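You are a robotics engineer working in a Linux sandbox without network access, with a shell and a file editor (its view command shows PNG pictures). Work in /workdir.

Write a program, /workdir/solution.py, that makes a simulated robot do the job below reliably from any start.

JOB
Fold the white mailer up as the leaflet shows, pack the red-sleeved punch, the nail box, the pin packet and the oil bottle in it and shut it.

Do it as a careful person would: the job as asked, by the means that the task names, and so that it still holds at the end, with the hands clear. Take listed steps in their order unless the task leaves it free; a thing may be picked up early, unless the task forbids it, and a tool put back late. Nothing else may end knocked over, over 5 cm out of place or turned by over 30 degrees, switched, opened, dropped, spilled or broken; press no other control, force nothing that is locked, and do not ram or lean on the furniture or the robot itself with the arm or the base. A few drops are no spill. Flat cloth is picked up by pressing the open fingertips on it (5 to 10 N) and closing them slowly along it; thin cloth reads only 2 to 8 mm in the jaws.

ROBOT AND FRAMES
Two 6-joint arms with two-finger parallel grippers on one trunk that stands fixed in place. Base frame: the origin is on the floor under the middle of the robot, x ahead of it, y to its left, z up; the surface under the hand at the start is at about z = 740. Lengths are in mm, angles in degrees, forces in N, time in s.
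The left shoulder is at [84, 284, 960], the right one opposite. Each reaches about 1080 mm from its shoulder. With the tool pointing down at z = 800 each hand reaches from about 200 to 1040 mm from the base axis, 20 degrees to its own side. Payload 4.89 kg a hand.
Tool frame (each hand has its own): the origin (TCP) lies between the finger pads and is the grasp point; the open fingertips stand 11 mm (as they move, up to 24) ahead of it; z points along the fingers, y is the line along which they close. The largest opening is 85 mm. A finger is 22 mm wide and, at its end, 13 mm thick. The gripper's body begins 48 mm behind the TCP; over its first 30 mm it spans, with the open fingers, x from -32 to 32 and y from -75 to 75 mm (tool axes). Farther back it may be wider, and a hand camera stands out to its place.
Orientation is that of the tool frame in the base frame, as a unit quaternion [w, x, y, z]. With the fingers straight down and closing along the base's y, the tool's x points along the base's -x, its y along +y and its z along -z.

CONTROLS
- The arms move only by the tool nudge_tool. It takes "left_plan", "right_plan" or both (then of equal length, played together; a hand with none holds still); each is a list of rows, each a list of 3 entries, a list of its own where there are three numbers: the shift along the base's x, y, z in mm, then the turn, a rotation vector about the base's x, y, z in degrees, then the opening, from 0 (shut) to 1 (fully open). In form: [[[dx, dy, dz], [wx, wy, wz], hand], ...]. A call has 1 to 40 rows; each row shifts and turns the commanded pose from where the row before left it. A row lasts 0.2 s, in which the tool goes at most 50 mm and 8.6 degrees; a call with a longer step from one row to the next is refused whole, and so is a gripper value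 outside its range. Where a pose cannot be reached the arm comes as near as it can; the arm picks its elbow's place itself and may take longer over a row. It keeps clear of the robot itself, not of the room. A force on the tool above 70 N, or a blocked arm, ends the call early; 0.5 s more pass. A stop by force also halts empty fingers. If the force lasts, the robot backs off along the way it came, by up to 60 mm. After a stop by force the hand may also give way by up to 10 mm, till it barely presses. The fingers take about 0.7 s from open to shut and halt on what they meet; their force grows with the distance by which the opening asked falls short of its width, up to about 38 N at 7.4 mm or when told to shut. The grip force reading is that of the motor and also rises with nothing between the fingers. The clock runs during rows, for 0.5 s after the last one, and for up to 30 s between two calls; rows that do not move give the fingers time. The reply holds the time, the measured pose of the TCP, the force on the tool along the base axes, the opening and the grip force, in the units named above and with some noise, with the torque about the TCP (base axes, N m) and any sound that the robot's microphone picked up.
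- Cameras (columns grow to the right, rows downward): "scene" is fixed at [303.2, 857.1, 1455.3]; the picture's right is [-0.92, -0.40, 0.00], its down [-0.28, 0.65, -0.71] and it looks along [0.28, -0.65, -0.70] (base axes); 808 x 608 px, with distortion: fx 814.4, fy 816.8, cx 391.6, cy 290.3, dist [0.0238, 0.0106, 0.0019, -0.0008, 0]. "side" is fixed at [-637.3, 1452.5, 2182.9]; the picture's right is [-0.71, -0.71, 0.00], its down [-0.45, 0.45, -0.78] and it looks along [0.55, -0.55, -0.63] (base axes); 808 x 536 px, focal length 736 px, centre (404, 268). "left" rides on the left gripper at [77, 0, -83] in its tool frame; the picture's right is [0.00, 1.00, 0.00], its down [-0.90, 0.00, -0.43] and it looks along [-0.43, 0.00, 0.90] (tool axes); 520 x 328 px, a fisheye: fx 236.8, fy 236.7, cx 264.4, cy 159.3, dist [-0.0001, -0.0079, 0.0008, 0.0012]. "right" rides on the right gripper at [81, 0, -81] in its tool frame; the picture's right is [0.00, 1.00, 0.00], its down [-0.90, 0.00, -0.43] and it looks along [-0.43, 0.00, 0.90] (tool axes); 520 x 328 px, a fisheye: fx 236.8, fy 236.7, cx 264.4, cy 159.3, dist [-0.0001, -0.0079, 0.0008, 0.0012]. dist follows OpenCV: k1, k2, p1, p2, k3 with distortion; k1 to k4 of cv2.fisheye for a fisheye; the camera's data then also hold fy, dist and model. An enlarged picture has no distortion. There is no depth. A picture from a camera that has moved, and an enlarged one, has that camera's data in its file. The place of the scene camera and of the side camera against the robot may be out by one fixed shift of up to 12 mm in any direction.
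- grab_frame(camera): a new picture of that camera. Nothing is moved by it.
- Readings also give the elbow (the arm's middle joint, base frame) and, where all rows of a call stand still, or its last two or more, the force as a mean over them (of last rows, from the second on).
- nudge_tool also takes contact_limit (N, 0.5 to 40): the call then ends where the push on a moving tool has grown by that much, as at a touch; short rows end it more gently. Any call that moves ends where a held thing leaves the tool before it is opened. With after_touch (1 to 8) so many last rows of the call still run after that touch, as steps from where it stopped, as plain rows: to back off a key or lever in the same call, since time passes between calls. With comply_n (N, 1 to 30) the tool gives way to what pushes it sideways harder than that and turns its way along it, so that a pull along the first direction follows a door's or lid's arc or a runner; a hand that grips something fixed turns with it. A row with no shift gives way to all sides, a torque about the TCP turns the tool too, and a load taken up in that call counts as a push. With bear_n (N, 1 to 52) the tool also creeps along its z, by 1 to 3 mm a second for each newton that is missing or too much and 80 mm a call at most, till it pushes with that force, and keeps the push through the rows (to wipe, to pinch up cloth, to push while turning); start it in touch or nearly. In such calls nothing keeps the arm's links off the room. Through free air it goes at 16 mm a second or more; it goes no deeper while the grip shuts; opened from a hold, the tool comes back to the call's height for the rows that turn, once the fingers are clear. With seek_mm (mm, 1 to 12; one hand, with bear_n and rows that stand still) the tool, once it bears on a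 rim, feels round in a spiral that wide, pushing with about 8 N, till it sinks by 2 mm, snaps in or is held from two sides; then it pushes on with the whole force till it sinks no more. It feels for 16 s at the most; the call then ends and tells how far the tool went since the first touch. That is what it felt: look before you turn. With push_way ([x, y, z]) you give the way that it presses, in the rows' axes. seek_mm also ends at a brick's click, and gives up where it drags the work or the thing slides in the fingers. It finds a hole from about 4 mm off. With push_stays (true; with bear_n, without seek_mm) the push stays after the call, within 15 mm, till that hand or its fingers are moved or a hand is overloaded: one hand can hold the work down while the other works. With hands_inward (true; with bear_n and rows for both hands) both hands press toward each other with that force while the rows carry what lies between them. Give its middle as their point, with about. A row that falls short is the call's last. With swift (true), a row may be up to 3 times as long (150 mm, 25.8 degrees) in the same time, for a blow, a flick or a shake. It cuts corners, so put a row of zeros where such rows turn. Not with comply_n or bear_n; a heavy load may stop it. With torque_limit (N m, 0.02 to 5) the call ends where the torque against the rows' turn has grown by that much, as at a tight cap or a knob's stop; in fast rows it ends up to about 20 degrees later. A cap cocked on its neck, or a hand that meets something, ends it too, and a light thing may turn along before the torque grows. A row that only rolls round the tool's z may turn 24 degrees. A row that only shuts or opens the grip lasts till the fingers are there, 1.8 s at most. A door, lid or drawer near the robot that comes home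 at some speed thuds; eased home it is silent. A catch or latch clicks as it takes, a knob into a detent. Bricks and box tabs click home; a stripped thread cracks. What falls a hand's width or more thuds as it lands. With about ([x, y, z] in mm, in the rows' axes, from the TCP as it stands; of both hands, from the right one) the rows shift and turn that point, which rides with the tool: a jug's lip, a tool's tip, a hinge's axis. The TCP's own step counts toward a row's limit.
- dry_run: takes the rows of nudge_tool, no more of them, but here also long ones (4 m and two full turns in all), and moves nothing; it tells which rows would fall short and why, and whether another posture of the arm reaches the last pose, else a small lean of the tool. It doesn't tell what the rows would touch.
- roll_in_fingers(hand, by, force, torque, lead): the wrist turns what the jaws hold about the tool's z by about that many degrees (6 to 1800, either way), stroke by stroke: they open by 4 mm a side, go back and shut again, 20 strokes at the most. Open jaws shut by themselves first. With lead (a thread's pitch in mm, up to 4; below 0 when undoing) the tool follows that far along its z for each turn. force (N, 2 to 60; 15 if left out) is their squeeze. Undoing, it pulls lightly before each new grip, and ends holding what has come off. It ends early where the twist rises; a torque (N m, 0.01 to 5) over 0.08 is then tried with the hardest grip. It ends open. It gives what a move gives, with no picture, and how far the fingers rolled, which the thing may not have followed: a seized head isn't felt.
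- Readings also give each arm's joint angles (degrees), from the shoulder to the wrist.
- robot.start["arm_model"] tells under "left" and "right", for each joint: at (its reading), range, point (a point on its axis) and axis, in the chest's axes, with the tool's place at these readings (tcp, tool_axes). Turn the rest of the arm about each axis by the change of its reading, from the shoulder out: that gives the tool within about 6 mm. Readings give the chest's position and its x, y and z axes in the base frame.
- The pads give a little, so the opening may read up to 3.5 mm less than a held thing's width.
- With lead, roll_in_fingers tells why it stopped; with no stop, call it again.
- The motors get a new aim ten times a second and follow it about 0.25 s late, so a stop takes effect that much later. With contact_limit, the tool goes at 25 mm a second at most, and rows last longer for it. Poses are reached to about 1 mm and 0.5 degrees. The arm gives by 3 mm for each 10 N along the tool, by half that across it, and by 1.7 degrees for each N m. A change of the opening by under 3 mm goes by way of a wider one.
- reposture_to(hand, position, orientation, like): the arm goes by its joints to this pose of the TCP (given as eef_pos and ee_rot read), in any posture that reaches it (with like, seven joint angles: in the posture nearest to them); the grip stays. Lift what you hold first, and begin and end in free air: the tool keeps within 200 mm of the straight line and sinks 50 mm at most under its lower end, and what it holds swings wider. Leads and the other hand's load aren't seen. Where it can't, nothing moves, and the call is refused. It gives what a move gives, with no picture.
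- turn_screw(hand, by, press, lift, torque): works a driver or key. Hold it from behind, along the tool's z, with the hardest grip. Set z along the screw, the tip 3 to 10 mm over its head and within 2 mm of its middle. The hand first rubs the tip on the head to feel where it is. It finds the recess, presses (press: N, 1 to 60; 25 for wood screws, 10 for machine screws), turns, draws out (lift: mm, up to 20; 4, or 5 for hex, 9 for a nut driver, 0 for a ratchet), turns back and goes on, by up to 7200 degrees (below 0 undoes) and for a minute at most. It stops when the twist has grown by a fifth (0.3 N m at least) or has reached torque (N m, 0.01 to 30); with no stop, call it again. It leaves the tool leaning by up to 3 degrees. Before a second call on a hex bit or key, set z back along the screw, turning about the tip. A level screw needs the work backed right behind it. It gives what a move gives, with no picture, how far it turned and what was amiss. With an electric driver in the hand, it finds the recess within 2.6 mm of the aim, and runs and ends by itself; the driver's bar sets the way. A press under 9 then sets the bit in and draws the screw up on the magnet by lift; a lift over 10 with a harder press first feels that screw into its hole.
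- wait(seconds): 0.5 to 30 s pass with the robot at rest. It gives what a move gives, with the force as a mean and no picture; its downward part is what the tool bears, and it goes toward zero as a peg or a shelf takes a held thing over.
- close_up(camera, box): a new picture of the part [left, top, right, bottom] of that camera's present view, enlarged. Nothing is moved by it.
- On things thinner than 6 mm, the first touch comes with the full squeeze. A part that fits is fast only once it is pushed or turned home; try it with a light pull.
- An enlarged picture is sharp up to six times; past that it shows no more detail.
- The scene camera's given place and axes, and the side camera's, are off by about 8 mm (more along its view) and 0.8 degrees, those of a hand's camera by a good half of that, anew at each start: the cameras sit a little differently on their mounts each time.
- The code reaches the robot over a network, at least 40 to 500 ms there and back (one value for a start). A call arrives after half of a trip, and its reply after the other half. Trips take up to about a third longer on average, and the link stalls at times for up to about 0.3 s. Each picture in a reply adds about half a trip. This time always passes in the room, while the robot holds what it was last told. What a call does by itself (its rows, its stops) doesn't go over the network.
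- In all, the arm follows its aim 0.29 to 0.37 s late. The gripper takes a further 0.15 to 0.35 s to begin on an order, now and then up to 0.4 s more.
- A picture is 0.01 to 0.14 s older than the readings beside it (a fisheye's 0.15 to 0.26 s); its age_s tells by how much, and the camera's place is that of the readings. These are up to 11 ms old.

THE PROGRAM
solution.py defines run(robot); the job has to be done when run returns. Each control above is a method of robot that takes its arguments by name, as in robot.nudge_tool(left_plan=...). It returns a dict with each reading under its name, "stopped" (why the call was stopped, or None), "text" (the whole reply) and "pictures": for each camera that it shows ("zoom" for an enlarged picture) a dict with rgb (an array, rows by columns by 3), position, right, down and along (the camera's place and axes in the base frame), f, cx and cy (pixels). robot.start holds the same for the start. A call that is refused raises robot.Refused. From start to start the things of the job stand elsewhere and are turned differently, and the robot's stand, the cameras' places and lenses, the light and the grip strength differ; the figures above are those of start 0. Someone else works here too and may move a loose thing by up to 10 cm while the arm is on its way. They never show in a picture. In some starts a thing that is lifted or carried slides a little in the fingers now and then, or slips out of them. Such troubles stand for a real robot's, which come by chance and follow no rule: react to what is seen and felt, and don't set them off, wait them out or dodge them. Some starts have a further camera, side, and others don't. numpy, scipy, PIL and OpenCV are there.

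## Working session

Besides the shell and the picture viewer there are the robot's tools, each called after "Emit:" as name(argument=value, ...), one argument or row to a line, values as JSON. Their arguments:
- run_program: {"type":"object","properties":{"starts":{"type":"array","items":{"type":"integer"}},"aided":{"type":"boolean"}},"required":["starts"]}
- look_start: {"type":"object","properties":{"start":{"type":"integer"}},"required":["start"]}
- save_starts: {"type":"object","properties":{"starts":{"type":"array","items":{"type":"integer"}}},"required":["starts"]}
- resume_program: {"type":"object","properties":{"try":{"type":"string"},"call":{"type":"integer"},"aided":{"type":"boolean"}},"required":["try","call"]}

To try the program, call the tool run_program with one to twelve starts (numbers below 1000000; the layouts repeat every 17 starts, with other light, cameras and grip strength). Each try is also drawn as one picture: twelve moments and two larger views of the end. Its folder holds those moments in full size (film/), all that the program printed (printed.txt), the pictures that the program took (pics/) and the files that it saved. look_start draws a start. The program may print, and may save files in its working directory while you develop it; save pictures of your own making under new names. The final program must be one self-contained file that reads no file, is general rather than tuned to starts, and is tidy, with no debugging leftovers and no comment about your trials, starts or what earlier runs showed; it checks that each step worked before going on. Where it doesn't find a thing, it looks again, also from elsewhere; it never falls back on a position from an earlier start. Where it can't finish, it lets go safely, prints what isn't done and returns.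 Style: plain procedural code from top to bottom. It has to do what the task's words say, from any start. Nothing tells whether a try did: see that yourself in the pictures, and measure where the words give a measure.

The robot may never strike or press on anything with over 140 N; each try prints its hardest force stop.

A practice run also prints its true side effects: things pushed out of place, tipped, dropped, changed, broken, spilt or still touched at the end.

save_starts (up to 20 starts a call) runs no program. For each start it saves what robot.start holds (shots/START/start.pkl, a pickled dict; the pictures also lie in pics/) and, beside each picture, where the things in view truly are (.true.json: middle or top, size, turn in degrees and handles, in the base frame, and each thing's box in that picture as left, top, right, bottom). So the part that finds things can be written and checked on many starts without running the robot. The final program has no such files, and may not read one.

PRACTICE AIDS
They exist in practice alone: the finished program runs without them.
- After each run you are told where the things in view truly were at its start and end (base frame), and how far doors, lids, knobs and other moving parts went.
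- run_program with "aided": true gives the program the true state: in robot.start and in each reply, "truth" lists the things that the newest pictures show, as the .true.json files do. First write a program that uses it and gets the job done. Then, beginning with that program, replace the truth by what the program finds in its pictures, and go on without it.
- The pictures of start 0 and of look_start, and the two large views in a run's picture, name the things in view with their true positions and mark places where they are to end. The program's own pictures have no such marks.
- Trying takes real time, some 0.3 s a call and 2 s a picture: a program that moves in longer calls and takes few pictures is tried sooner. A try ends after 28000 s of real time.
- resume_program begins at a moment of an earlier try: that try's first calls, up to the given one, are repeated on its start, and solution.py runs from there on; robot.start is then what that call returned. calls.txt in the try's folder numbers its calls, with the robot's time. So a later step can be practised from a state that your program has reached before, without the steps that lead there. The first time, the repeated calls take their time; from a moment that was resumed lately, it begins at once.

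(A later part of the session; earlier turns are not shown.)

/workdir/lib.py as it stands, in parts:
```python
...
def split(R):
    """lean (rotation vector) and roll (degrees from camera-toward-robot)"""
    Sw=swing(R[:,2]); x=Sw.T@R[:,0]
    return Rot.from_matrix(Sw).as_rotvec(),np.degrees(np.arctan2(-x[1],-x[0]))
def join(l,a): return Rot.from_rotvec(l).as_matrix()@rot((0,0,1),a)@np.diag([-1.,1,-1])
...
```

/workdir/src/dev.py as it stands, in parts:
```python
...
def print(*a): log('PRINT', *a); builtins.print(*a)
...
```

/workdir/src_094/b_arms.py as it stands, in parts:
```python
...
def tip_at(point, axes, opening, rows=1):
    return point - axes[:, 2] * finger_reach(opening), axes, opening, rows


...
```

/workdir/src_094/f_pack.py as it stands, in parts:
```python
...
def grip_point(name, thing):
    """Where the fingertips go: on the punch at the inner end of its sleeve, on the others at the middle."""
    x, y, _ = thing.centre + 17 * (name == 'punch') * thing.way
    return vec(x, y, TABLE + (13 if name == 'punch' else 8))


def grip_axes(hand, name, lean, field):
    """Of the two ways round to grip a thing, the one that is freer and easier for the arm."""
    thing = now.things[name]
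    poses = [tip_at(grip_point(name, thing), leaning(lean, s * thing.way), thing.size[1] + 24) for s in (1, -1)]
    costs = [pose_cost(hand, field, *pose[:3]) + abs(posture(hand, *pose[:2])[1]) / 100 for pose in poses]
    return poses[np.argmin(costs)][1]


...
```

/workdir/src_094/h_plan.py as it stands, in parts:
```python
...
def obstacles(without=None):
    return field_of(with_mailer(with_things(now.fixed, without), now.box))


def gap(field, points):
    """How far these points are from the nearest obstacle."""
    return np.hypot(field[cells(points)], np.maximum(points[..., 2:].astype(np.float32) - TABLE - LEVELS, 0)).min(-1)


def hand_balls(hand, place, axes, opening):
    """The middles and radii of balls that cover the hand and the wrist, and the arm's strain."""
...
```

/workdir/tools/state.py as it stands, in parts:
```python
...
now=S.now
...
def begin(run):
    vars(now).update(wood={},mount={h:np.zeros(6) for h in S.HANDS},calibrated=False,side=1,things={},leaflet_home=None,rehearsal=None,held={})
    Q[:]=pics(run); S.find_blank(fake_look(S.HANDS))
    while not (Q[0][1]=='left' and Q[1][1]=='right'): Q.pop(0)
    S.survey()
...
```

```bash
cd /workdir; cat src/c_see.py
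```

```text
# ---------------------------------------------------------------- pictures

def prepare(hand, picture):
    """A hand camera's picture with its colours taken relative to the table's wood."""
    rgb = picture['rgb'].astype(np.float32) + 3
    warmth, bright = np.log(rgb[..., 0] / rgb[..., 2]), rgb[..., 0] > 50
    usual = np.log(now.wood[hand][0] / now.wood[hand][2]) if hand in now.wood else np.percentile(warmth[bright], 80)
    warm = bright & (abs(warmth - usual) < 0.15)
    if warm.sum() > 8000 or hand not in now.wood:
        now.wood[hand] = np.median(rgb[warm], 0)
    rgb /= now.wood[hand]
    r, g, b = np.moveaxis(np.log(cv2.GaussianBlur(rgb, (0, 0), 0.7)), -1, 0)
    cool, green = b - r, g - (r + b) / 2
    return SimpleNamespace(
        hand=hand, lens=picture, slip=np.zeros(6), tint=rgb[..., 2] - rgb[..., 0],
        lit=np.maximum(r, b) > -0.7,
        wood=(abs(cool) < 0.17) & (abs(green) < 0.1) & (r > -0.9),
        grey=(cool > 0.17) & (cool < 0.6) & (abs(green) < 0.09) & (b > -0.45),
        card=(cool > 0.24) & (cool < 0.6) & (abs(green) < 0.09) & (b > -0.1),
        white=(cool > 0.24) & (cool < 0.6) & (abs(green) < 0.09) & (b > 0.4),
        red=(cool < -0.4) & (green < -0.35),
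        yellow=(cool < -0.35) & (green > 0.12) & (r > -0.3),
        blue=(cool > 0.66) & (b > 0.1) & (green > -0.1),
        green=(green > 0.2) & (cool > -0.1) & (cool < 0.8) & (g > -1.2))


def camera(view):
    """The camera's place and axes, corrected for how it sits on its mount."""
    lens = view.lens
    axes = np.stack([lens['right'], lens['down'], lens['along']], 1)
    error = now.mount[view.hand] + view.slip
    return lens['position'] + axes @ error[:3], axes @ spin(error[3:])


def bend(lens, angle):
    k, square = lens['dist'], angle * angle
    return angle * (1 + square * (k[0] + square * (k[1] + square * (k[2] + square * k[3]))))


def project(view, points):
    """The pixels of these points in a fisheye view."""
    place, axes = camera(view)
    lens, d = view.lens, (points - place) @ axes
    r = np.hypot(d[..., 0], d[..., 1]) + 1e-9
    scale = bend(lens, np.minimum(np.arctan2(r, d[..., 2]), 1.5)) / r
    return d[..., :2] * scale[..., None] * (lens['f'], lens['fy']) + (lens['cx'], lens['cy'])


def back_project(view, pixels, z):
    """Where the rays through these pixels meet the level z."""
    place, axes = camera(view)
    lens = view.lens
    d = (pixels - (lens['cx'], lens['cy'])) / (lens['f'], lens['fy'])
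    r = np.linalg.norm(d, axis=1, keepdims=True) + 1e-9
    angle = 2 * r - bend(lens, r)
    rays = np.hstack([d / r * np.sin(angle), np.cos(angle)]) @ axes.T
    return place + rays * (z - place[2]) / np.minimum(rays[:, 2:], -0.05)


def lookup(image, pixels):
    """The image's values at the nearest pixels; zero outside it."""
    x, y = np.moveaxis(np.rint(pixels).astype(int), -1, 0)
    inside = (x >= 0) & (x < image.shape[1]) & (y >= 0) & (y < image.shape[0])
    return image[np.where(inside, y, 0), np.where(inside, x, 0)] * inside


# ---------------------------------------------------------------- the mailer's model

def cut_panels():
    """Each panel of the flat blank: its parent, a point on its crease, its way out and its outline."""
    def across(half):
        return half + [(-u, v) for u, v in half[::-1]]

    def along(half):
        return half + [(u, -v) for u, v in half[::-1]]

    corner = [(72 + 20 * cos(a), 268 + 20 * sin(a)) for a in range(0, 91, 30)]
    ear = [(104.8, 61), (158.8, 61), (158.8, 101), (135, 115.3), (104.8, 117.2)]
    wing = [(96.8, 122), (112, 126.3), (125.3, 137), (140.6, 156.8), (148, 170), (148, 209), (96.8, 227.5)]
    inner = [(175.9, 56), (233.4, 53), (233.4, 42), (235.4, 40), (235.4, 20), (233.4, 18)]
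    panels = {
        'floor': (None, (0, 0), 0, across([(108.3, -59), (108.3, 59)])),
        'front': ('floor', (0, -59), -90, across([(5, -110), (10.5, -119.2), (104.8, -119.2), (104.8, -59)])),
        'back': ('floor', (0, 59), 90, across([(104.8, 59), (104.8, 120)])),
        'lid': ('back', (0, 120), 90, across([(96.8, 120), (96.8, 235)])),
        'tuck': ('lid', (0, 235), 90, across([(92, 235)] + corner))}
    for s, name in ((1, 'right '), (-1, 'left ')):
        for part, parent, u, outline in (
                ('front ear', 'front', 104.8, [(u, -v) for u, v in ear]),
                ('back ear', 'back', 104.8, ear),
                ('wing', 'lid', 96.8, wing),
                ('outer', 'floor', 108.3, along([(108.3, 60.3), (169.1, 60.3)])),
                ('top', name + 'outer', 169.1, along([(169.1, 58), (175.9, 58)])),
                ('inner', name + 'top', 175.9, along(inner))):
            panels[name + part] = (parent, (s * u, 0), 90 - 90 * s, [(s * a, b) for a, b in outline])
    return panels


PANELS = cut_panels()
CREASES = list(PANELS)[1:]


def rim(outline):
    """Points along an outline, on both faces of the card, with the outline's direction there."""
    points, ways = [], []
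    for a, b in zip(np.array(outline, float), np.roll(outline, -1, 0)):
        count = int(np.ceil(np.linalg.norm(b - a) / 7))
        points += [a + (b - a) * i / count for i in range(count)]
        ways += [unit(b - a) * (i > 0) for i in range(count)]
    return (np.vstack([np.c_[points, np.full(len(points), z)] for z in (0, CARD)]),
            np.vstack([np.c_[ways, np.zeros(len(ways))]] * 2))


RIMS = {name: rim(panel[3]) for name, panel in PANELS.items()}


def pose_mailer(box):
    """The rim points of the folded mailer in the base frame, and each crease's place, axis and panels."""
    frames, creases, points, ways, owners = {None: (box.axes, box.origin)}, {}, [], [], []
    for name, (parent, at, way, _) in PANELS.items():
        axes, origin = frames[parent]
        at, axis = vec(*at, CARD / 2), flat(way - 90)
        fold = turn(axis, box.folds.get(name, 0))
        frames[name] = axes @ fold, origin + axes @ (at - fold @ at)
        creases[name] = origin + axes @ at, axes @ axis, []
        above = name
        while above:
            creases[above][2].append(name)
            above = PANELS[above][0]
        points.append(RIMS[name][0] @ frames[name][0].T + frames[name][1])
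        ways.append(RIMS[name][1] @ frames[name][0].T)
        owners += [name] * len(points[-1])
    return np.vstack(points), np.vstack(ways), np.array(owners), creases


def silhouette(view, points, owners, zoom=1):
    """The mask that the mailer's model covers in this view."""
    mask = np.zeros(np.multiply(view.wood.shape, zoom), np.uint8)
    pixels = np.rint(((project(view, points) + 0.5) * zoom - 0.5) * 16).astype(np.int32)
    for name in PANELS:
        for face in np.split(pixels[owners == name], 2):
            cv2.fillPoly(mask, [face], 1, shift=4)
    return cv2.morphologyEx(mask, cv2.MORPH_CLOSE, np.ones((4 * zoom + 1,) * 2, np.uint8))


def outline_in(view, points, ways, owners):
    """The rim points on the mailer's outline in this view: their numbers, pixels, outward normals,
    and how far the outline shifts outward for each mm that they move."""
    mask = silhouette(view, points, owners, 3)
    pixels = project(view, points)
    along = project(view, points + ways) - pixels
    normals = unit(along[:, ::-1] * (1, -1) + 1e-9)
    ahead, behind = (lookup(mask, (pixels + d * normals) * 3 + 1) for d in (0.8, -0.8))
    normals *= np.where(ahead, -1, 1)[:, None]
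    keep = np.flatnonzero((ahead != behind) & (np.linalg.norm(along, axis=1) > 0.1))
    pixels, normals = pixels[keep], normals[keep]
    gains = np.stack([((project(view, points[keep] + e) - pixels) * normals).sum(1) for e in np.eye(3)], 1)
    return keep, pixels, normals, gains


def edge_offsets(view, pixels, normals, span):
    """How far along each normal the card gives way to wood, and whether it does so within the span."""
    steps = np.arange(-span - 3, span + 3.1, 0.5)
    line = (pixels[:, None] + steps[:, None] * normals[:, None]).astype(np.float32)
    tint = cv2.remap(view.tint, line[..., 0], line[..., 1], cv2.INTER_LINEAR)
    drop = cv2.GaussianBlur(tint[:, :-4] - tint[:, 4:], (7, 1), 1.2)[:, 3:-3]
    valid = lookup(view.card, line[:, 1:-11]) & lookup(view.wood, line[:, 11:-1])
    best = np.argmax(drop[:, 1:-1] * valid * np.exp(-(steps[6:-6] / span) ** 2 / 4), 1)
    before, at, after = (drop[np.arange(len(best)), best + i] for i in range(3))
    offsets = steps[6:-6][best] + np.clip((before - after) / np.minimum(before - 2 * at + after, -1e-6) / 4, -0.5, 0.5)
    return offsets, valid[np.arange(len(best)), best] & (at > 0.08)


def search_mailer(views, box, reach, swing, step):
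    """Move the model to where, within this reach and swing, its outline best parts card from wood."""
    points, ways, owners, _ = pose_mailer(box)
    shifts = grid(np.arange(-reach, reach + 1, step), np.arange(-reach, reach + 1, step), [0])
    yaws = np.arange(-swing, swing + 0.1, step / 3)
    scores = np.zeros((len(yaws), len(shifts)))
    for view in views:
        keep, _, _, gains = outline_in(view, points, ways, owners)
        few = slice(None, None, len(keep) // 70 + 1)
        edge, out = points[keep[few]] - box.origin, unit(gains[few] * (1, 1, 0)) * step
        for i, yaw in enumerate(yaws):
            inner, outer = (project(view, (edge + d) @ turn(UP, yaw).T + box.origin + shifts[:, None])
                            for d in (-out, out))
            card, wood = lookup(view.card, inner), lookup(view.wood, outer)
            scores[i] += (card & wood).sum(1) - lookup(view.wood, inner).sum(1)
    i, j = np.unravel_index(scores.argmax(), scores.shape)
    box.origin, box.axes = box.origin + shifts[j], turn(UP, yaws[i]) @ box.axes


def search_folds(views, box, expected):
    """Turn each of these creases, and the next one with it, to where the model covers most card and least wood.

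    A crease leaves its expected angle only as far as the pictures speak for that.
    """
    def worth_of(view):
        height, breadth = view.wood.shape
        behind = back_project(view, grid(range(height), range(breadth))[:, ::-1], TABLE)
        over_table = now.inland[cells(behind)].reshape(height, breadth) > 10
        return (view.white | view.grey & over_table) * 1.2 - view.wood * 0.8 - 0.2

    worths, names = [worth_of(view) for view in views], list(expected)
    box.folds = {**expected, **box.folds}

    def score(folds):
        points, _, owners, _ = pose_mailer(SimpleNamespace(origin=box.origin, axes=box.axes, folds=folds))
        return (sum((silhouette(view, points, owners) * worth).sum() for view, worth in zip(views, worths))
                - 3 * sum(abs(folds[name] - expected[name]) for name in names))

    for name in names:
        options = [{**box.folds, name: angle, child: next_angle} for child in names if PANELS[child][0] == name
                   for angle, next_angle in grid(range(0, 91, 15), range(0, 91, 15))]
        box.folds = max([box.folds] + options, key=score)
    for name in names * 2:
        options = [{**box.folds, name: angle} for angle in (expected[name], *range(0, 100, 8))]
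        box.folds = max([box.folds] + options, key=score)


def fit_mailer(views, box, loose, rise=0.5, learn=False):
    """Fit the model's pose and its loose creases (name: how unsure) to its outline in the views.

    rise tells how far its floor may be off the table. With learn, the cameras' mounts are fitted too.
    Returns the share of the outline that is seen where it should be, and how unsure the pose stays.
    """
    first, count = dict(box.folds), 6 + len(loose)
    mount = [3, 3, 3, 0.005, 0.005, 0.005]
    unsure = np.concatenate([[50, 50, rise, rise / 130, rise / 130, 0.5], np.radians(list(loose.values())),
                             np.multiply(mount * 2, 1 if learn else 1e-4)]
                            + [np.multiply(mount, 0.25 if now.calibrated or learn else 1)] * len(views))
    for span in (10, 8, 6, 4, 3, 2, 2, 2):
        points, ways, owners, creases = pose_mailer(box)
        state = np.concatenate([[0, 0, box.origin[2] - TABLE, -box.axes[1, 2], box.axes[0, 2], 0],
                                [np.radians(box.folds.get(n, 0) - first.get(n, 0)) for n in loose]]
                               + [now.mount[hand] * learn for hand in HANDS] + [view.slip for view in views])
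        matrix, pull, hits, shown = np.diag(unsure ** -2.0), -state / unsure ** 2, 0, 1
        for k, view in enumerate(views):
            keep, pixels, normals, gains = outline_in(view, points, ways, owners)
            if not len(keep):
                continue
            offsets, found = edge_offsets(view, pixels, normals, span)
            at, (place, axes) = points[keep], camera(view)
            slopes = np.zeros((len(keep), len(unsure)))
            slopes[:, :6] = np.c_[gains, np.cross(at - box.origin, gains)]
            for j, name in enumerate(loose):
                pivot, axis, moved = creases[name]
                slopes[:, 6 + j] = np.cross(at - pivot, gains) @ axis * np.isin(owners[keep], moved)
            for block in (HANDS.index(view.hand), 2 + k):
                slopes[:, count + 6 * block:][:, :6] = -np.c_[gains @ axes, np.cross(at - place, gains) @ axes]
            weights = found / (1 + (offsets / (span / 4)) ** 2) / (span / 2.5) ** 2
            matrix += slopes.T @ (slopes * weights[:, None])
            pull += slopes.T @ (offsets * weights)
            hits += (found & (abs(offsets) < 1.2)).sum()
            inner, outer = pixels - 3 * normals, pixels + 3 * normals
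            shown += (lookup(view.wood, inner) | lookup(view.card, inner) & lookup(view.wood, outer) | found).sum()
        change = np.linalg.solve(matrix, pull)
        box.origin, box.axes = box.origin + change[:3], spin(change[3:6]) @ box.axes
        for name, angle in zip(loose, np.degrees(change[6:count])):
            box.folds[name] = box.folds.get(name, 0) + angle
        for error, part in zip([now.mount[hand] for hand in HANDS] + [view.slip for view in views],
                               change[count:].reshape(-1, 6)):
            error += part
    spread = np.sqrt(np.diag(np.linalg.inv(matrix)))
    return hits / shown, max(spread[0], spread[1], spread[5] * 100)


# ---------------------------------------------------------------- the things to pack

# Each thing's colour and the size of the part that has this colour.
THINGS = {
    'punch': ('red', (60, 32, 32)),
    'nail box': ('yellow', (70, 42, 22)),
    'pin packet': ('blue', (55, 36, 18)),
    'oil bottle': ('white', (50, 31, 18))}


def blobs(mask, least):
    """The outlines of a mask's patches."""
    mask = cv2.morphologyEx(mask.astype(np.uint8), cv2.MORPH_CLOSE, np.ones((3, 3), np.uint8))
    outlines = cv2.findContours(mask, cv2.RETR_EXTERNAL, cv2.CHAIN_APPROX_NONE)[0]
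    return [outline[:, 0].astype(float) for outline in outlines if len(outline) >= least]


def match_block(view, outline, size, level, rounded):
    """Fit a block of this size, lying on any face at this level, to an outline in the picture."""
    ways, yaws, best = np.arange(0, 180, 7.5), np.arange(180.0), None
    rays = np.stack([cos(ways), sin(ways)])
    for order in ((0, 1, 2), (0, 2, 1), (1, 2, 0))[:1 if rounded else 3]:
        length, width, height = (size[i] for i in order)
        points = back_project(view, outline, TABLE + level + height / 2)
        low, high = (points[:, :2] @ rays).min(0), (points[:, :2] @ rays).max(0)
        sight = points.mean(0) - camera(view)[0]
        ends, sides = length * abs(cos(ways - yaws[:, None])), width * abs(sin(ways - yaws[:, None]))
        slant = abs(sight[:2] @ rays / sight[2]) * height
        misses = high - low - ends - (np.hypot(sides, slant) if rounded else sides + slant)
        misfits = np.hypot(misses.std(1), 0.4 * misses.mean(1)) + 1.5 * (height > size[2])
        if best is None or misfits.min() < best.misfit:
            centre = vec(*np.linalg.lstsq(rays.T, (low + high) / 2, rcond=None)[0], points[0, 2])
            best = SimpleNamespace(centre=centre, way=flat(yaws[misfits.argmin()]), misfit=misfits.min(),
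                                   size=(length, width, height), distance=np.linalg.norm(sight))
    return best


def spot_thing(name, views, near=None):
    """The best match for a thing on the table in these views, or None. Its way points to the shaft or the nozzle."""
    colour, size = THINGS[name]
    found = []
    for view in views:
        mask, nozzles = getattr(view, colour), None
        if name == 'oil bottle':
            points, _, owners, _ = pose_mailer(now.box)
            mask = mask & (cv2.dilate(silhouette(view, points, owners), np.ones((5, 5), np.uint8)) == 0)
            nozzles = [back_project(view, outline, TABLE + 9).mean(0) for outline in blobs(view.green, 3)]
        for outline in blobs(mask, 16):
            thing = match_block(view, outline, size, 6 * (name == 'punch'), name == 'punch')
            if name == 'punch':
                ends = [lookup(view.wood, project(view, thing.centre + np.outer(s * np.arange(45, 95, 3), thing.way)))
                        for s in (1, -1)]
                thing.way *= 1 if ends[0].sum() < ends[1].sum() else -1
            if nozzles is not None:
                own = [n - thing.centre for n in nozzles if np.linalg.norm(n - thing.centre) < 48]
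                if not own:
                    continue
                thing.way *= 1 if own[0] @ thing.way > 0 else -1
            x, y, _ = thing.centre
            likely = x > 320 and abs(y) < 610 if near is None else np.linalg.norm(thing.centre - near) < 160
            if likely and thing.misfit < 6:
                found.append(thing)
    for thing in found:
        thing.witnesses = sum(np.linalg.norm(other.centre - thing.centre) < 9 for other in found)
    return min((thing for thing in found if near is not None or thing.witnesses > 1), default=None,
               key=lambda thing: thing.misfit + thing.distance / 150 - thing.witnesses)


# ---------------------------------------------------------------- the leaflet's stand

LEAFLET_WIDTH, LEAFLET_LEAN = 420, 27.5


def spot_leaflet(view):
    """The leaflet's front right corner and its ways back, left and up its board.

    None unless its foot and a stretch of one side edge are seen against the table.
    """
    def outline(out):
        return np.vstack([foot - (out * slope if out < 0 else (out, 0, 0)), edge - (0, out, 0),
                          edge + (0, LEAFLET_WIDTH + out, 0)])

    corner, yaw, slope = vec(780, 200, TABLE), 0, vec(sin(LEAFLET_LEAN), 0, cos(LEAFLET_LEAN))
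    foot, edge = grid([0], range(10, LEAFLET_WIDTH, 25), [0]), np.outer(range(10, 130, 12), slope)
    for step, count in ((12, 15), (3, 5)):
        steps = step * np.arange(-count, count + 1)
        corners, yaws = corner + grid(steps, steps, [0]), yaw + step * np.arange(-5, 6) / 4
        votes = np.zeros((len(yaws), len(corners), len(outline(0))))
        for i, angle in enumerate(yaws):
            inner, outer = (project(view, corners[:, None] + outline(out) @ turn(UP, angle).T)
                            for out in (-step - 2, step + 2))
            votes[i] = 1.0 * (lookup(view.grey, inner) & lookup(view.wood, outer)) - lookup(view.wood, inner)
        i, j = np.unravel_index(votes.sum(2).argmax(), votes.shape[:2])
        corner, yaw = corners[j], yaws[i]
    if votes[i, j].mean() < 0.45 or votes[i, j, len(foot):].sum() < 5:
        return None
    return SimpleNamespace(corner=corner, back=flat(yaw), left=flat(yaw + 90), slope=turn(UP, yaw) @ slope)
```

```bash
cd /workdir; cat tools/state.py; cat /tmp/s79.py; cat tools/sub.py; sed -n 245,275p runs/094_start87/calls.txt 2>/dev/null | cut -c1-200; ls runs | tail -20
```

```text
"""offline replay of the vision of a clean run. from state import *; replay(run)"""
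import sys,glob,json,numpy as np,importlib.util,pickle,zlib,base64,copy
sys.path.insert(0,'tools')
from PIL import Image
spec=importlib.util.spec_from_file_location('S','solution.py'); S=importlib.util.module_from_spec(spec); spec.loader.exec_module(S)
now=S.now
def load(f):
    d=json.load(open(f[:-4]+'.json')); d={k:(np.array(v) if isinstance(v,list) else v) for k,v in d.items()}; d['rgb']=np.array(Image.open(f).convert('RGB')); return d
def pics(run):
    return [(int(f.split('/')[-1].split('_')[0]),f.split('_')[-1][:-4],f) for f in sorted(glob.glob(f'runs/{run}/pics/*.png')) if f.endswith(('left.png','right.png'))]
Q=[]
def fake_look(stations):
    out=[]
    for h in stations:
        n,hand,f=Q.pop(0); assert hand==h,(n,hand,h); out.append(S.prepare(h,load(f)))
    return out
S.look=fake_look
def begin(run):
    vars(now).update(wood={},mount={h:np.zeros(6) for h in S.HANDS},calibrated=False,side=1,things={},leaflet_home=None,rehearsal=None,held={})
    Q[:]=pics(run); S.find_blank(fake_look(S.HANDS))
    while not (Q[0][1]=='left' and Q[1][1]=='right'): Q.pop(0)
    S.survey()
def seek(run,n): Q[:]=[p for p in pics(run) if p[0]>=n]
def blob(places=None):
    plain=lambda o:{k:copy.deepcopy(v) for k,v in vars(o).items()}
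    d={k:copy.deepcopy(v) for k,v in vars(now).items() if k in ('mount','wood','calibrated','fixed','inland','origin','axes','side','leaflet_home')}
    d.update(box=plain(now.box),things={n:plain(t) for n,t in now.things.items()},places=places or (0,0,0))
    return base64.b85encode(zlib.compress(pickle.dumps(d)))
def write_opt(call,code,places=None):
    open('e/opt.py','w').write(f"def real_run(robot):\n    first, second, third = restore(robot, {blob(places)!r}, {call})\n"+''.join('    '+l+'\n' for l in code.split('\n')))
def show(): print(now.origin.round(1),round(S.heading(now.axes[:,0]),1),{k:round(v) for k,v in now.box.folds.items() if abs(v)>2})
def pairs(run):
    P=pics(run); return [a[0] for a,b in zip(P,P[1:]) if a[1]=='left' and b[1]=='right' and b[0]==a[0]+1]
def mime(step,*args):
    now.aim={h:(S.vec(500,200 if h=='left' else -200,1050),S.rolled(0),85) for h in S.HANDS}; now.clicks=0
    now.rehearsal={h:[] for h in S.HANDS}; m=S.measured; S.measured=lambda h:now.aim[h][:2]
    try: step(*args)
    finally: now.rehearsal=None; S.measured=m
import sys; sys.path.insert(0,'tools')
from state import *
R='094_start79'; begin(R); print(pairs(R))
seek(R,68); S.look_at_mailer(); show()
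S.set_frame((520,-20),-90); S.look_at_mailer(); show()
for step,a,least in S.FIRST_FOLDS:
    mime(step,*a); S.look_at_mailer(least); show()
S.set_frame((510,40),-90); S.look_at_mailer(); show()
for k,(step,a,least) in enumerate(S.LAST_FOLDS[:2]):
    mime(step,*a); S.look_at_mailer(least); show()
    code="DEV.shots=False\nDEV.probe=[vec(-105,0,40,110)]\nattempt(roll_side,-1)\nDEV.probe=()\nlook_at_mailer(LAST_FOLDS[1][2])"
    write_opt((160,182)[k],code); import shutil; shutil.copy('e/opt.py',f'e/opt{k}.py')
def sub(p,*pairs):
    s=open(p).read()
    for a,b in pairs:
        assert a in s,(p,a); s=s.replace(a,b)
    open(p,'w').write(s)
245 772.2 s nudge_tool
246 774.6 s nudge_tool
247 780.1 s nudge_tool
248 782.7 s nudge_tool
249 786.8 s nudge_tool
250 789.8 s nudge_tool
251 790.0 s grab_frame
252 790.2 s grab_frame
253 796.3 s nudge_tool
254 796.5 s grab_frame
255 802.1 s nudge_tool
256 802.2 s grab_frame
257 802.5 s grab_frame
258 805.8 s nudge_tool
259 806.0 s grab_frame
260 806.2 s grab_frame
261 810.5 s nudge_tool
262 810.6 s grab_frame
263 812.3 s nudge_tool
264 814.1 s nudge_tool
265 817.6 s nudge_tool
266 820.7 s nudge_tool
267 820.8 s grab_frame
268 821.1 s grab_frame
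269 824.6 s nudge_tool
270 824.7 s grab_frame
271 826.3 s nudge_tool
272 828.2 s nudge_tool
273 831.6 s nudge_tool
274 834.7 s nudge_tool
275 834.8 s grab_frame
094_start85
094_start86
094_start87
095_start79
096_start79
097_start79
098_start79
099_start79
100_start79
101_start79
102_start79
103_start79
104_start79
105_start79
106_start79
107_start79
108_start79
109_start79
110_start79
111_start79
```

```bash
cd /workdir; cat src/dev.py; cat e/leaf3.py | cut -c1-200 | head -40
```

```text
# DEV
import zlib, base64, pickle, builtins, sys, time, traceback, copy
DEV = SimpleNamespace(T={}, n=0, data=[], scene=None, t=0, truth=False, extra=False, shots=True, stop=None, probe=())
TN = {'front': 'front wall', 'back': 'back wall', 'lid': 'lid', 'tuck': 'tuck flap'}
for _s in ('left ', 'right '):
    TN.update({_s + a: _s + b for a, b in (('front ear', 'front ear'), ('back ear', 'back ear'), ('wing', 'lid wing'), ('outer', 'outer wall'), ('top', 'wall top'), ('inner', 'inner wall'))})
ab = lambda n: ''.join(w[0] for w in n.split()) if ' ' in n else n[:2]
def log(*a):
    with open('log.txt', 'a') as f: f.write(f'{DEV.n} {DEV.t:.0f}s ' + ' '.join(str(x) for x in a) + '\n')
def print(*a): log('PRINT', *a); builtins.print(*a)
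def fm(v, d=0): return ','.join(f'{x:.{d}f}' for x in v)
def probe(s, pt):
    if DEV.scene is None: DEV.scene = s.r.grab_frame(camera='scene')['pictures']['scene']
    c = DEV.scene; d = now.origin + now.axes @ pt[:3] - c['position']; z = d @ c['along']; t = DEV.t
    x, y, w = c['cx'] + c['f'] * (d @ c['right']) / z, c['cy'] + c['f'] * (d @ c['down']) / z, c['f'] * pt[3] / z
    s.note(dict(s.r.close_up(camera='scene', box=[int(b) for b in (x - w, y - .75 * w, x + w, y + .75 * w)]), t=t))
class Proxy:
    def __init__(s, r): s.r = r; s.start = r.start; s.Refused = r.Refused; s.note(r.start)
    def note(s, r):
        DEV.t = r.get('t', DEV.t)
        for t in r.get('truth') or []: DEV.T[t['name'].replace('white mailer ', '').replace('red-sleeved ', '')] = dict(t, t=DEV.t)
    def __getattr__(s, k):
        def call(**kw):
            r = getattr(s.r, k)(**kw); DEV.n += 1; s.note(r)
            if k == 'nudge_tool':
                for pt in DEV.probe: probe(s, pt)
                f = sys._getframe(); names = []
                while f: names.append(f'{f.f_code.co_name}:{f.f_lineno}'); f = f.f_back
                at_ = '<'.join(n for n in names[2:5] if not n.startswith(('<', 'dev_')))
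                extra = [l[:150] for l in r['text'].split('\n') if not re.match(r"(t:|(left|right)(_| joints allow)|chest|stops so far|stopped|hardest press|$)", l)]
                if r['stopped'] or extra: log('   *', at_, str(r['stopped'] or '')[11:80], *extra)
                with open('trace.txt', 'a') as f:
                    o = f'{DEV.n} {at_}'
                    for h in HANDS:
                        w, x, y, z = r[h + '_ee_rot']; R = Rotation.from_quat([x, y, z, w]).as_matrix(); B, O = getattr(now, 'axes', np.eye(3)), getattr(now, 'origin', 0)
                        o += f" |{h[0].upper() if h + '_plan' in kw else h[0]} {fm(B.T @ (r[h + '_eef_pos'] + R[:, 2] * finger_reach(min(85, r[h + '_width'])) - O))} w{r[h + '_width']} F{fm(B.T @ r[h + '_contact_force'])}"
                    m = DEV.T.get('white mailer')
                    if m: o += f" M{fm(B.T @ (m['centre'] - O * np.ones(3)))} y{m['yaw']:.0f} t{m['tilt']} " + ' '.join(f"{ab(n)}{DEV.T[t]['now']:.0f}" for n, t in TN.items() if t in DEV.T and DEV.T[t]['t'] == DEV.t and abs(DEV.T[t]['now']) > 2)
                    f.write(o + '\n')
            return r
        return call
def scene_shot(half=230):
    if not DEV.shots: return
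    if DEV.scene is None: DEV.scene = now.robot.grab_frame(camera='scene')['pictures']['scene']
    c = DEV.scene; d = getattr(now, 'origin', vec(600, 0, 740)) + 60 * UP - c['position']; z = d @ c['along']
    x, y, w = c['cx'] + c['f'] * (d @ c['right']) / z, c['cy'] + c['f'] * (d @ c['down']) / z, c['f'] * half / z; H, W = c['rgb'].shape[:2]
    try: now.robot.close_up(camera='scene', box=[int(b) for b in (max(0, x - w), max(0, y - .75 * w), min(W, x + w), min(H, y + .75 * w))])
    except Exception as e: log('no shot', e)
def true_box():
    m = DEV.T.get('white mailer')
    return m and SimpleNamespace(origin=vec(*m['centre'][:2], TABLE), axes=turn(UP, m['yaw']), folds={n: DEV.T[t]['now'] for n, t in TN.items() if t in DEV.T})
def report(tag, worked=()):
    t, b = true_box(), now.box
    s = f"{tag} at {fm(b.origin[:2])} {heading(b.axes[:, 0]):.1f}"
    if t:
        s += f" err {fm(t.axes.T @ (b.origin - t.origin) * (1, 1, 1), 1)} {wrap(heading(b.axes[:, 0]) - heading(t.axes[:, 0])):.1f}"
        s += ' ' + ' '.join(f"{ab(n)}={b.folds.get(n, 0):.0f}/{t.folds[n]:.0f}" for n in t.folds if n in worked or abs(b.folds.get(n, 0) - t.folds[n]) > 6)
    else: s += ' ' + ' '.join(f"{ab(n)}={b.folds.get(n, 0):.0f}" for n in worked)
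    log(s, ' '.join(DEV.fits)); DEV.fits = []
DEV.fits = []
def hook(name):
    def deco(g):
        f = globals()[name]
        def dev_call(*a, **k): return f(*a, **k) if now.rehearsal is not None else g(f, *a, **k)
        dev_call.__name__ = name; globals()[name] = dev_call
    return deco
def dump():
    with open('data.pkl', 'ab') as f:
        while DEV.data: pickle.dump(DEV.data.pop(0), f)
def plain(o): return {k: copy.deepcopy(v) for k, v in vars(o).items()}
@hook('fit_mailer')
def dev_fit(f, *a, **k):
    r = f(*a, **k); DEV.fits.append(f'[{r[0]:.2f} {r[1]:.1f}]'); return r
@hook('snap')
def dev_snap(f, hand):
    v = f(hand); DEV.data.append(dict(kind='view', n=DEV.n, hand=hand, pic=v.lens, T=copy.deepcopy(DEV.T), t=DEV.t)); return v
@hook('look_at_mailer')
def dev_look(f, worked=()):
    prior = plain(now.box); prior.update(origin=now.origin, axes=now.axes)
    DEV.data.append(dict(kind='look', n=DEV.n, prior=prior, worked=list(worked), mount=copy.deepcopy(now.mount)))
    if DEV.truth:
        views = look(beside_mailer(0)); box = now.box; box.origin, box.axes = now.origin, now.axes
        search_mailer(views, box, 12, 4, 4); search_folds(views, box, list(worked)); fit_mailer(views, box, {n: 8 if n in worked else 2 for n in list(PANELS)[1:]})
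        if DEV.extra: look(beside_mailer(70))
        scene_shot(); report('look', worked); now.box = true_box(); set_frame(now.box.origin, heading(now.box.axes[:, 0])); dump(); return views
    try: views = f(worked)
    finally: report('look', worked); dump()
    keep_state()
    return views
@hook('find_blank')
def dev_find(f, views=None):
    try: return f(views)
    finally: report('find'); dump()
@hook('calibrate')
def dev_cal(f, *a):
    DEV.data.append(dict(kind='calibrate', n=DEV.n))
    try: return f(*a)
    finally: report('calibrate'); dump()
def thing_err(name, t):
    T = DEV.T.get(name); s = f'{name} {fm(t.centre[:2])} m{t.misfit:.1f} h{t.size[2]}'
    return s + (f" err {fm((turn(UP, T['yaw']).T @ (t.centre - T['centre']))[:2] + ({'punch': 27, 'oil bottle': 10}.get(name, 0), 0), 1)} {wrap(heading(t.way) - T['yaw']):.0f}" if T else '')
@hook('spot_thing')
def dev_spot(f, name, views, near=None):
    t = f(name, views, near)
    if t is None or near is not None: log('  spot', thing_err(name, t) if t else name + ' NONE')
    return t
@hook('map_table')
def dev_map(f, views):
    f(views); log('things', ' | '.join(thing_err(n, t) for n, t in now.things.items()))
    DEV.data.append(dict(kind='map', fixed=now.fixed, inland=now.inland, things={n: plain(t) for n, t in now.things.items()}, box=plain(now.box))); dump()
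@hook('choose_place')
def dev_place(f, *a):
    v = f(*a); log('place', fm(v)); return v
@hook('shift_thing')
def dev_shift(f, *a):
    log('shift', a[0], fm(a[1][:2]), f'{heading(a[2]):.0f}'); f(*a)
@hook('withdraw')
def dev_withdraw(f):
    scene_shot(); f()
@hook('is_in_tray')
def dev_in(f, name, views):
    v = f(name, views); T = DEV.T.get(name)
    log('in tray', name, v, f"{fm(now.axes.T @ (T['centre'] - now.origin))} y{T['yaw']} t{T['tilt']}" if T else ''); return v
@hook('make_room')
def dev_room(f):
    DEV.places = f(); return DEV.places
def keep_state():
    d = {k: copy.deepcopy(v) for k, v in vars(now).items() if k in ('mount', 'wood', 'calibrated', 'fixed', 'inland', 'origin', 'axes', 'side')}
    d.update(box=plain(now.box), things={n: plain(t) for n, t in now.things.items()}, places=getattr(DEV, 'places', None))
    with open('states.pkl', 'ab') as f: pickle.dump((DEV.n, zlib.compress(pickle.dumps(d))), f)
def restore(robot, blob, n):
    d = pickle.loads(zlib.decompress(base64.b85decode(blob))); DEV.n = n; DEV.places = d.pop('places')
    vars(now).update(robot=robot, reply=robot.start if 'left_ee_rot' in robot.start else robot.wait(seconds=0.5), held={}, clicks=0, rehearsal=None, **d)
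    now.box = SimpleNamespace(**now.box); now.things = {n: SimpleNamespace(**t) for n, t in now.things.items()}
    now.aim = {hand: (*measured(hand), min(FULL, width(hand))) for hand in HANDS}
    return DEV.places
real_run = run
def run(robot):
    try: real_run(Proxy(robot))
    except Trouble as e: print('STOP', e); withdraw()
    except Exception: log(traceback.format_exc()[-900:]); builtins.print('CRASH')
    dump()

DEV.k = 0
@hook('move')
def dev_move(f, *a, **k):
    try: return f(*a, **k)
    finally:
        m = DEV.T['white mailer']; DEV.k += 1
        if getattr(DEV, 'loud', 0): log('R', fm(measured('right')[0]), fm(force('right')), width('right'), 'L', fm(measured('left')[0]), fm(force('left')), 'M', fm(m['centre']), m['yaw'], *[f"{k[:4]}:
@hook('strip_blank')
def dev_strip(f, l):
    DEV.loud = 1
    try: f(l)
    finally: DEV.loud = 0; scene_shot(300)
@hook('find_leaflet')
def dev_leaf(f, views):
    l = f(views); L = DEV.T.get('leaflet', dict(centre=[0, 0], yaw=0)); c = vec(*L['centre'][:2], TABLE) + turn(UP, L['yaw']) @ (210, -96.5, 0)
    log('leaflet', l and f'{fm(l.corner[:2])} {heading(l.back):.1f} pinched {pinched_length(l)}', 'true', fm(c[:2]), L['yaw'] + 90); return l
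@hook('push_leaflet_off')
def dev_push(f):
    DEV.loud = 1
    try: f()
    finally: DEV.loud = 0; scene_shot(300)
```

```bash
cd /workdir; cat runs/094_start87/printed.txt | cut -c1-200; ls runs/094_start87/pics | grep png | tail -62 | head -40 | tr '\n' ' '; cat tools/mont.py; python3 tools/mont.py 0,0,520,328 1.0 3 094_start87/293_left 094_start87/296_left 094_start87/297_right 094_start87/300_left 094_start87/305_left 094_start87/308_left
```

```text
shift_thing: the left hand lost its hold
fetch: the left hand lost its hold
fetch: the left hand met something in its way
fetch: the left hand met something in its way
fetch: the left hand met something in its way
fetch: the left hand met something in its way
fetch: the left hand met something in its way
fetch: the left hand met something in its way
fetch: the left hand met something in its way
fetch: the left hand met something in its way
Stopped because the pin packet could not be packed. Not done: packing the pin packet, packing the oil bottle, shutting the lid.
067_left.png 068_right.png 082_left.png 083_right.png 104_left.png 105_right.png 122_left.png 123_right.png 137_left.png 138_right.png 151_left.png 152_right.png 168_left.png 169_right.png 180_left.png 181_right.png 198_left.png 199_right.png 221_left.png 222_right.png 243_left.png 244_right.png 255_left.png 256_right.png 258_right.png 270_left.png 271_right.png 273_left.png 285_left.png 286_right.png 288_left.png 296_left.png 297_right.png 300_left.png 302_left.png 303_right.png 305_left.png 306_right.png 308_left.png 313_left.png """mont.py x0,y0,x1,y1 scale cols run/name ..."""
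import sys,glob
from PIL import Image, ImageDraw
box=[int(v) for v in sys.argv[1].split(',')]; sc=float(sys.argv[2]); cols=int(sys.argv[3]); names=sys.argv[4:]
w,h=int((box[2]-box[0])*sc),int((box[3]-box[1])*sc)
M=Image.new('RGB',(w*cols,h*((len(names)+cols-1)//cols)))
for i,n in enumerate(names):
    if '/' in n: d,n=n.split('/')
    im=Image.open(f'runs/{d}/pics/{n}.png').convert('RGB').crop(box).resize((w,h),Image.LANCZOS)
    ImageDraw.Draw(im).text((4,4),d[:3]+' '+n,fill='yellow'); M.paste(im,(i%cols*w,i//cols*h))
M.save('v/s.png')Traceback (most recent call last):
  File "/workdir/tools/mont.py", line 9, in <module>
    im=Image.open(f'runs/{d}/pics/{n}.png').convert('RGB').crop(box).resize((w,h),Image.LANCZOS)
       ~~~~~~~~~~^^^^^^^^^^^^^^^^^^^^^^^^^^
    fp = builtins.open(filename, "rb")
FileNotFoundError: [Errno 2] No such file or directory: 'runs/094_start87/pics/293_left.png'
```

```bash
cd /workdir; python3 tools/mont.py 0,0,520,328 1.0 3 094_start87/288_left 094_start87/296_left 094_start87/297_right 094_start87/300_left 094_start87/305_left 094_start87/308_left; sed -n 232,246p runs/094_start87/calls.txt
```

```text
232 741.2 s nudge_tool
233 745.9 s nudge_tool
234 748.5 s nudge_tool
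235 752.9 s nudge_tool
236 755.9 s nudge_tool
237 757.1 s nudge_tool
238 758.8 s nudge_tool
239 761.6 s nudge_tool
240 761.7 s grab_frame
241 762.0 s grab_frame
242 768.4 s nudge_tool
243 768.6 s grab_frame
244 770.1 s nudge_tool
245 772.2 s nudge_tool
246 774.6 s nudge_tool
```

View /workdir/v/s.png

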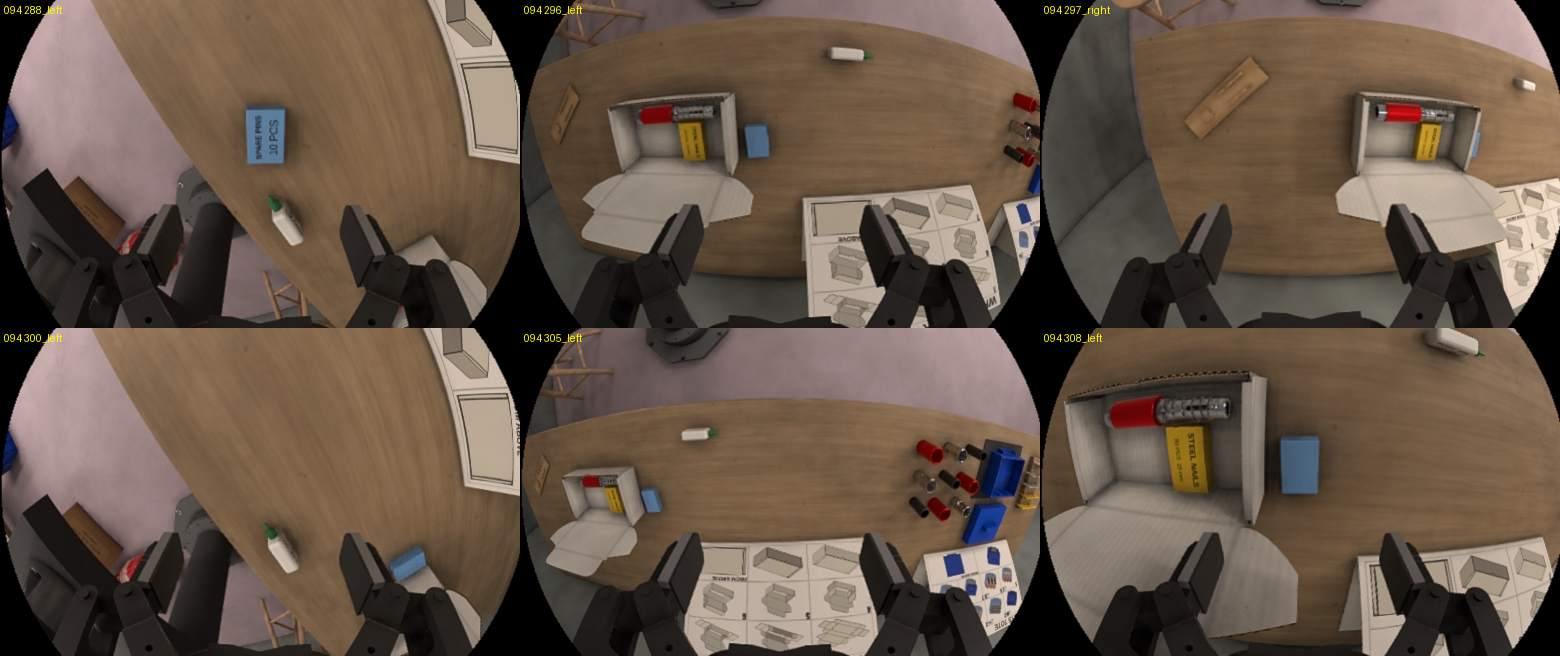

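```bash
cd /workdir; nproc; ./mk2; cat > /tmp/tight.py <<'E'
import sys; sys.path.insert(0,'tools')
from state import *
R=sys.argv[1]
try:
    begin(R)
except Exception as e:
    print(R,'fail',repr(e)[:60]); sys.exit()
o=[]
for name,t in now.things.items():
    hand='right' if name=='punch' else 'left'
    f=S.obstacles(without=name); axes=S.grip_axes(hand,name,0,f)
    pose=S.tip_at(S.grip_point(name,t),axes,t.size[1]+24)[:3]
    m,r,strain=S.hand_balls(hand,*pose)
    o.append(f"{name[:4]} {t.centre[:2].round()} {(r-S.gap(f,m)).max():.0f}/{strain:.0f}")
print(R,int(R.split('start')[1])%17,' | '.join(o))
E
ls -d runs/091_* runs/094_* | sed 's/runs\///' | OMP_NUM_THREADS=1 xargs -P 8 -n1 python3 /tmp/tight.py | sort -k2 -n
```

```text
2
1779 solution.py
091_start68 0 punc [ 640. -293.] -102/0 | nail [793. 187.] -10/0 | pin  [484. 317.] -47/0 | oil  [530. 439.] -56/0
094_start85 0 punc [ 639. -294.] -102/0 | nail [792. 188.] -10/0 | pin  [483. 317.] -46/0 | oil  [532. 442.] -56/0
091_start69 1 punc [ 592. -258.] -94/0 | nail [432. 206.] -64/0 | pin  [574. 489.] -77/0 | oil  [487. 341.] -79/0
094_start86 1 punc [ 595. -260.] -103/0 | nail [433. 204.] -64/0 | pin  [578. 490.] -77/0 | oil  [490. 341.] -84/0
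091_start70 2 punc [ 521. -280.] -32/0 | nail [596. 318.] -43/0 | pin  [577. 202.] -21/0 | oil  [476. 252.] -61/0
094_start87 2 punc [ 519. -279.] -30/0 | nail [596. 319.] -44/0 | pin  [577. 202.] -21/0 | oil  [477. 251.] -55/0
091_start71 3 punc [ 519. -433.] -63/0 | nail [613. 369.] -29/0 | pin  [507. 263.] -53/0 | oil  [623. 275.] -42/0
091_start72 4 punc [ 558. -435.] -41/0 | nail [560. 331.] -79/0 | pin  [724. 121.] -36/0 | oil  [720. 264.] -33/0
091_start73 5 punc [ 623. -361.] -111/0 | nail [509. 237.] -60/0 | pin  [745. 346.] -33/0 | oil  [661. 376.] -24/0
091_start74 6 punc [ 653. -263.] -42/0 | nail [633. 356.] -46/0 | pin  [774. 374.] -29/0 | oil  [537. 284.] 1/0
091_start75 7 punc [ 664. -386.] -142/0 | nail [520. 158.] -44/0 | pin  [628. 158.] -17/0 | oil  [447.  74.] -55/0
094_start76 8 punc [ 685. -338.] -81/0 | nail [576. 330.] -83/0 | pin  [574. 184.] -54/0 | oil  [680. 152.] -33/0
094_start77 9 punc [ 761. -410.] -116/0 | nail [562. 347.] -19/0 | pin  [559. 194.] -35/0 | oil  [666. 373.] -39/0
094_start78 10 punc [ 471. -310.] -140/0 | nail [465. 291.] -69/0 | pin  [529. 397.] -47/0 | oil  [637. 338.] -65/0
094_start79 11 punc [ 576. -383.] -115/0 | nail [429. 222.] -12/0 | pin  [647. 168.] -45/0 | oil  [478. 299.] -34/0
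094_start80 12 punc [ 575. -443.] -4/0 | nail [468. 219.] -36/0 | pin  [639. 319.] -62/0 | oil  [562. 225.] -32/0
091_start64 13 punc [ 581. -257.] -76/0 | nail [678. 343.] -41/0 | pin  [753. 245.] -38/0 | oil  [867. 227.] -12/0
094_start81 13 punc [ 581. -257.] -79/0 | nail [679. 343.] -41/0 | pin  [754. 245.] -38/0 | oil  [867. 227.] -12/0
091_start65 14 punc [ 604. -345.] -160/0 | nail [410. 447.] -56/0 | pin  [526. 265.] -25/0 | oil  [535. 395.] -52/0
094_start82 14 punc [ 602. -344.] -160/0 | nail [412. 446.] -56/0 | pin  [526. 264.] -29/0 | oil  [537. 394.] -52/0
091_start66 15 punc [ 784. -334.] -40/0 | nail [453. 122.] -45/0 | pin  [528.  29.] -1/0 | oil  [631. 224.] -46/0
094_start83 15 punc [ 786. -335.] -32/0 | nail [454. 122.] -45/0 | pin  [528.  30.] -4/0 | oil  [630. 223.] -39/0
091_start67 16 punc [ 585. -380.] -51/0 | nail [398. 193.] -13/0 | pin  [508. 254.] -65/0 | oil  [626. 210.] -50/0
094_start84 16 punc [ 584. -381.] -51/0 | nail [399. 192.] -12/0 | pin  [509. 253.] -61/0 | oil  [626. 209.] -45/0
```

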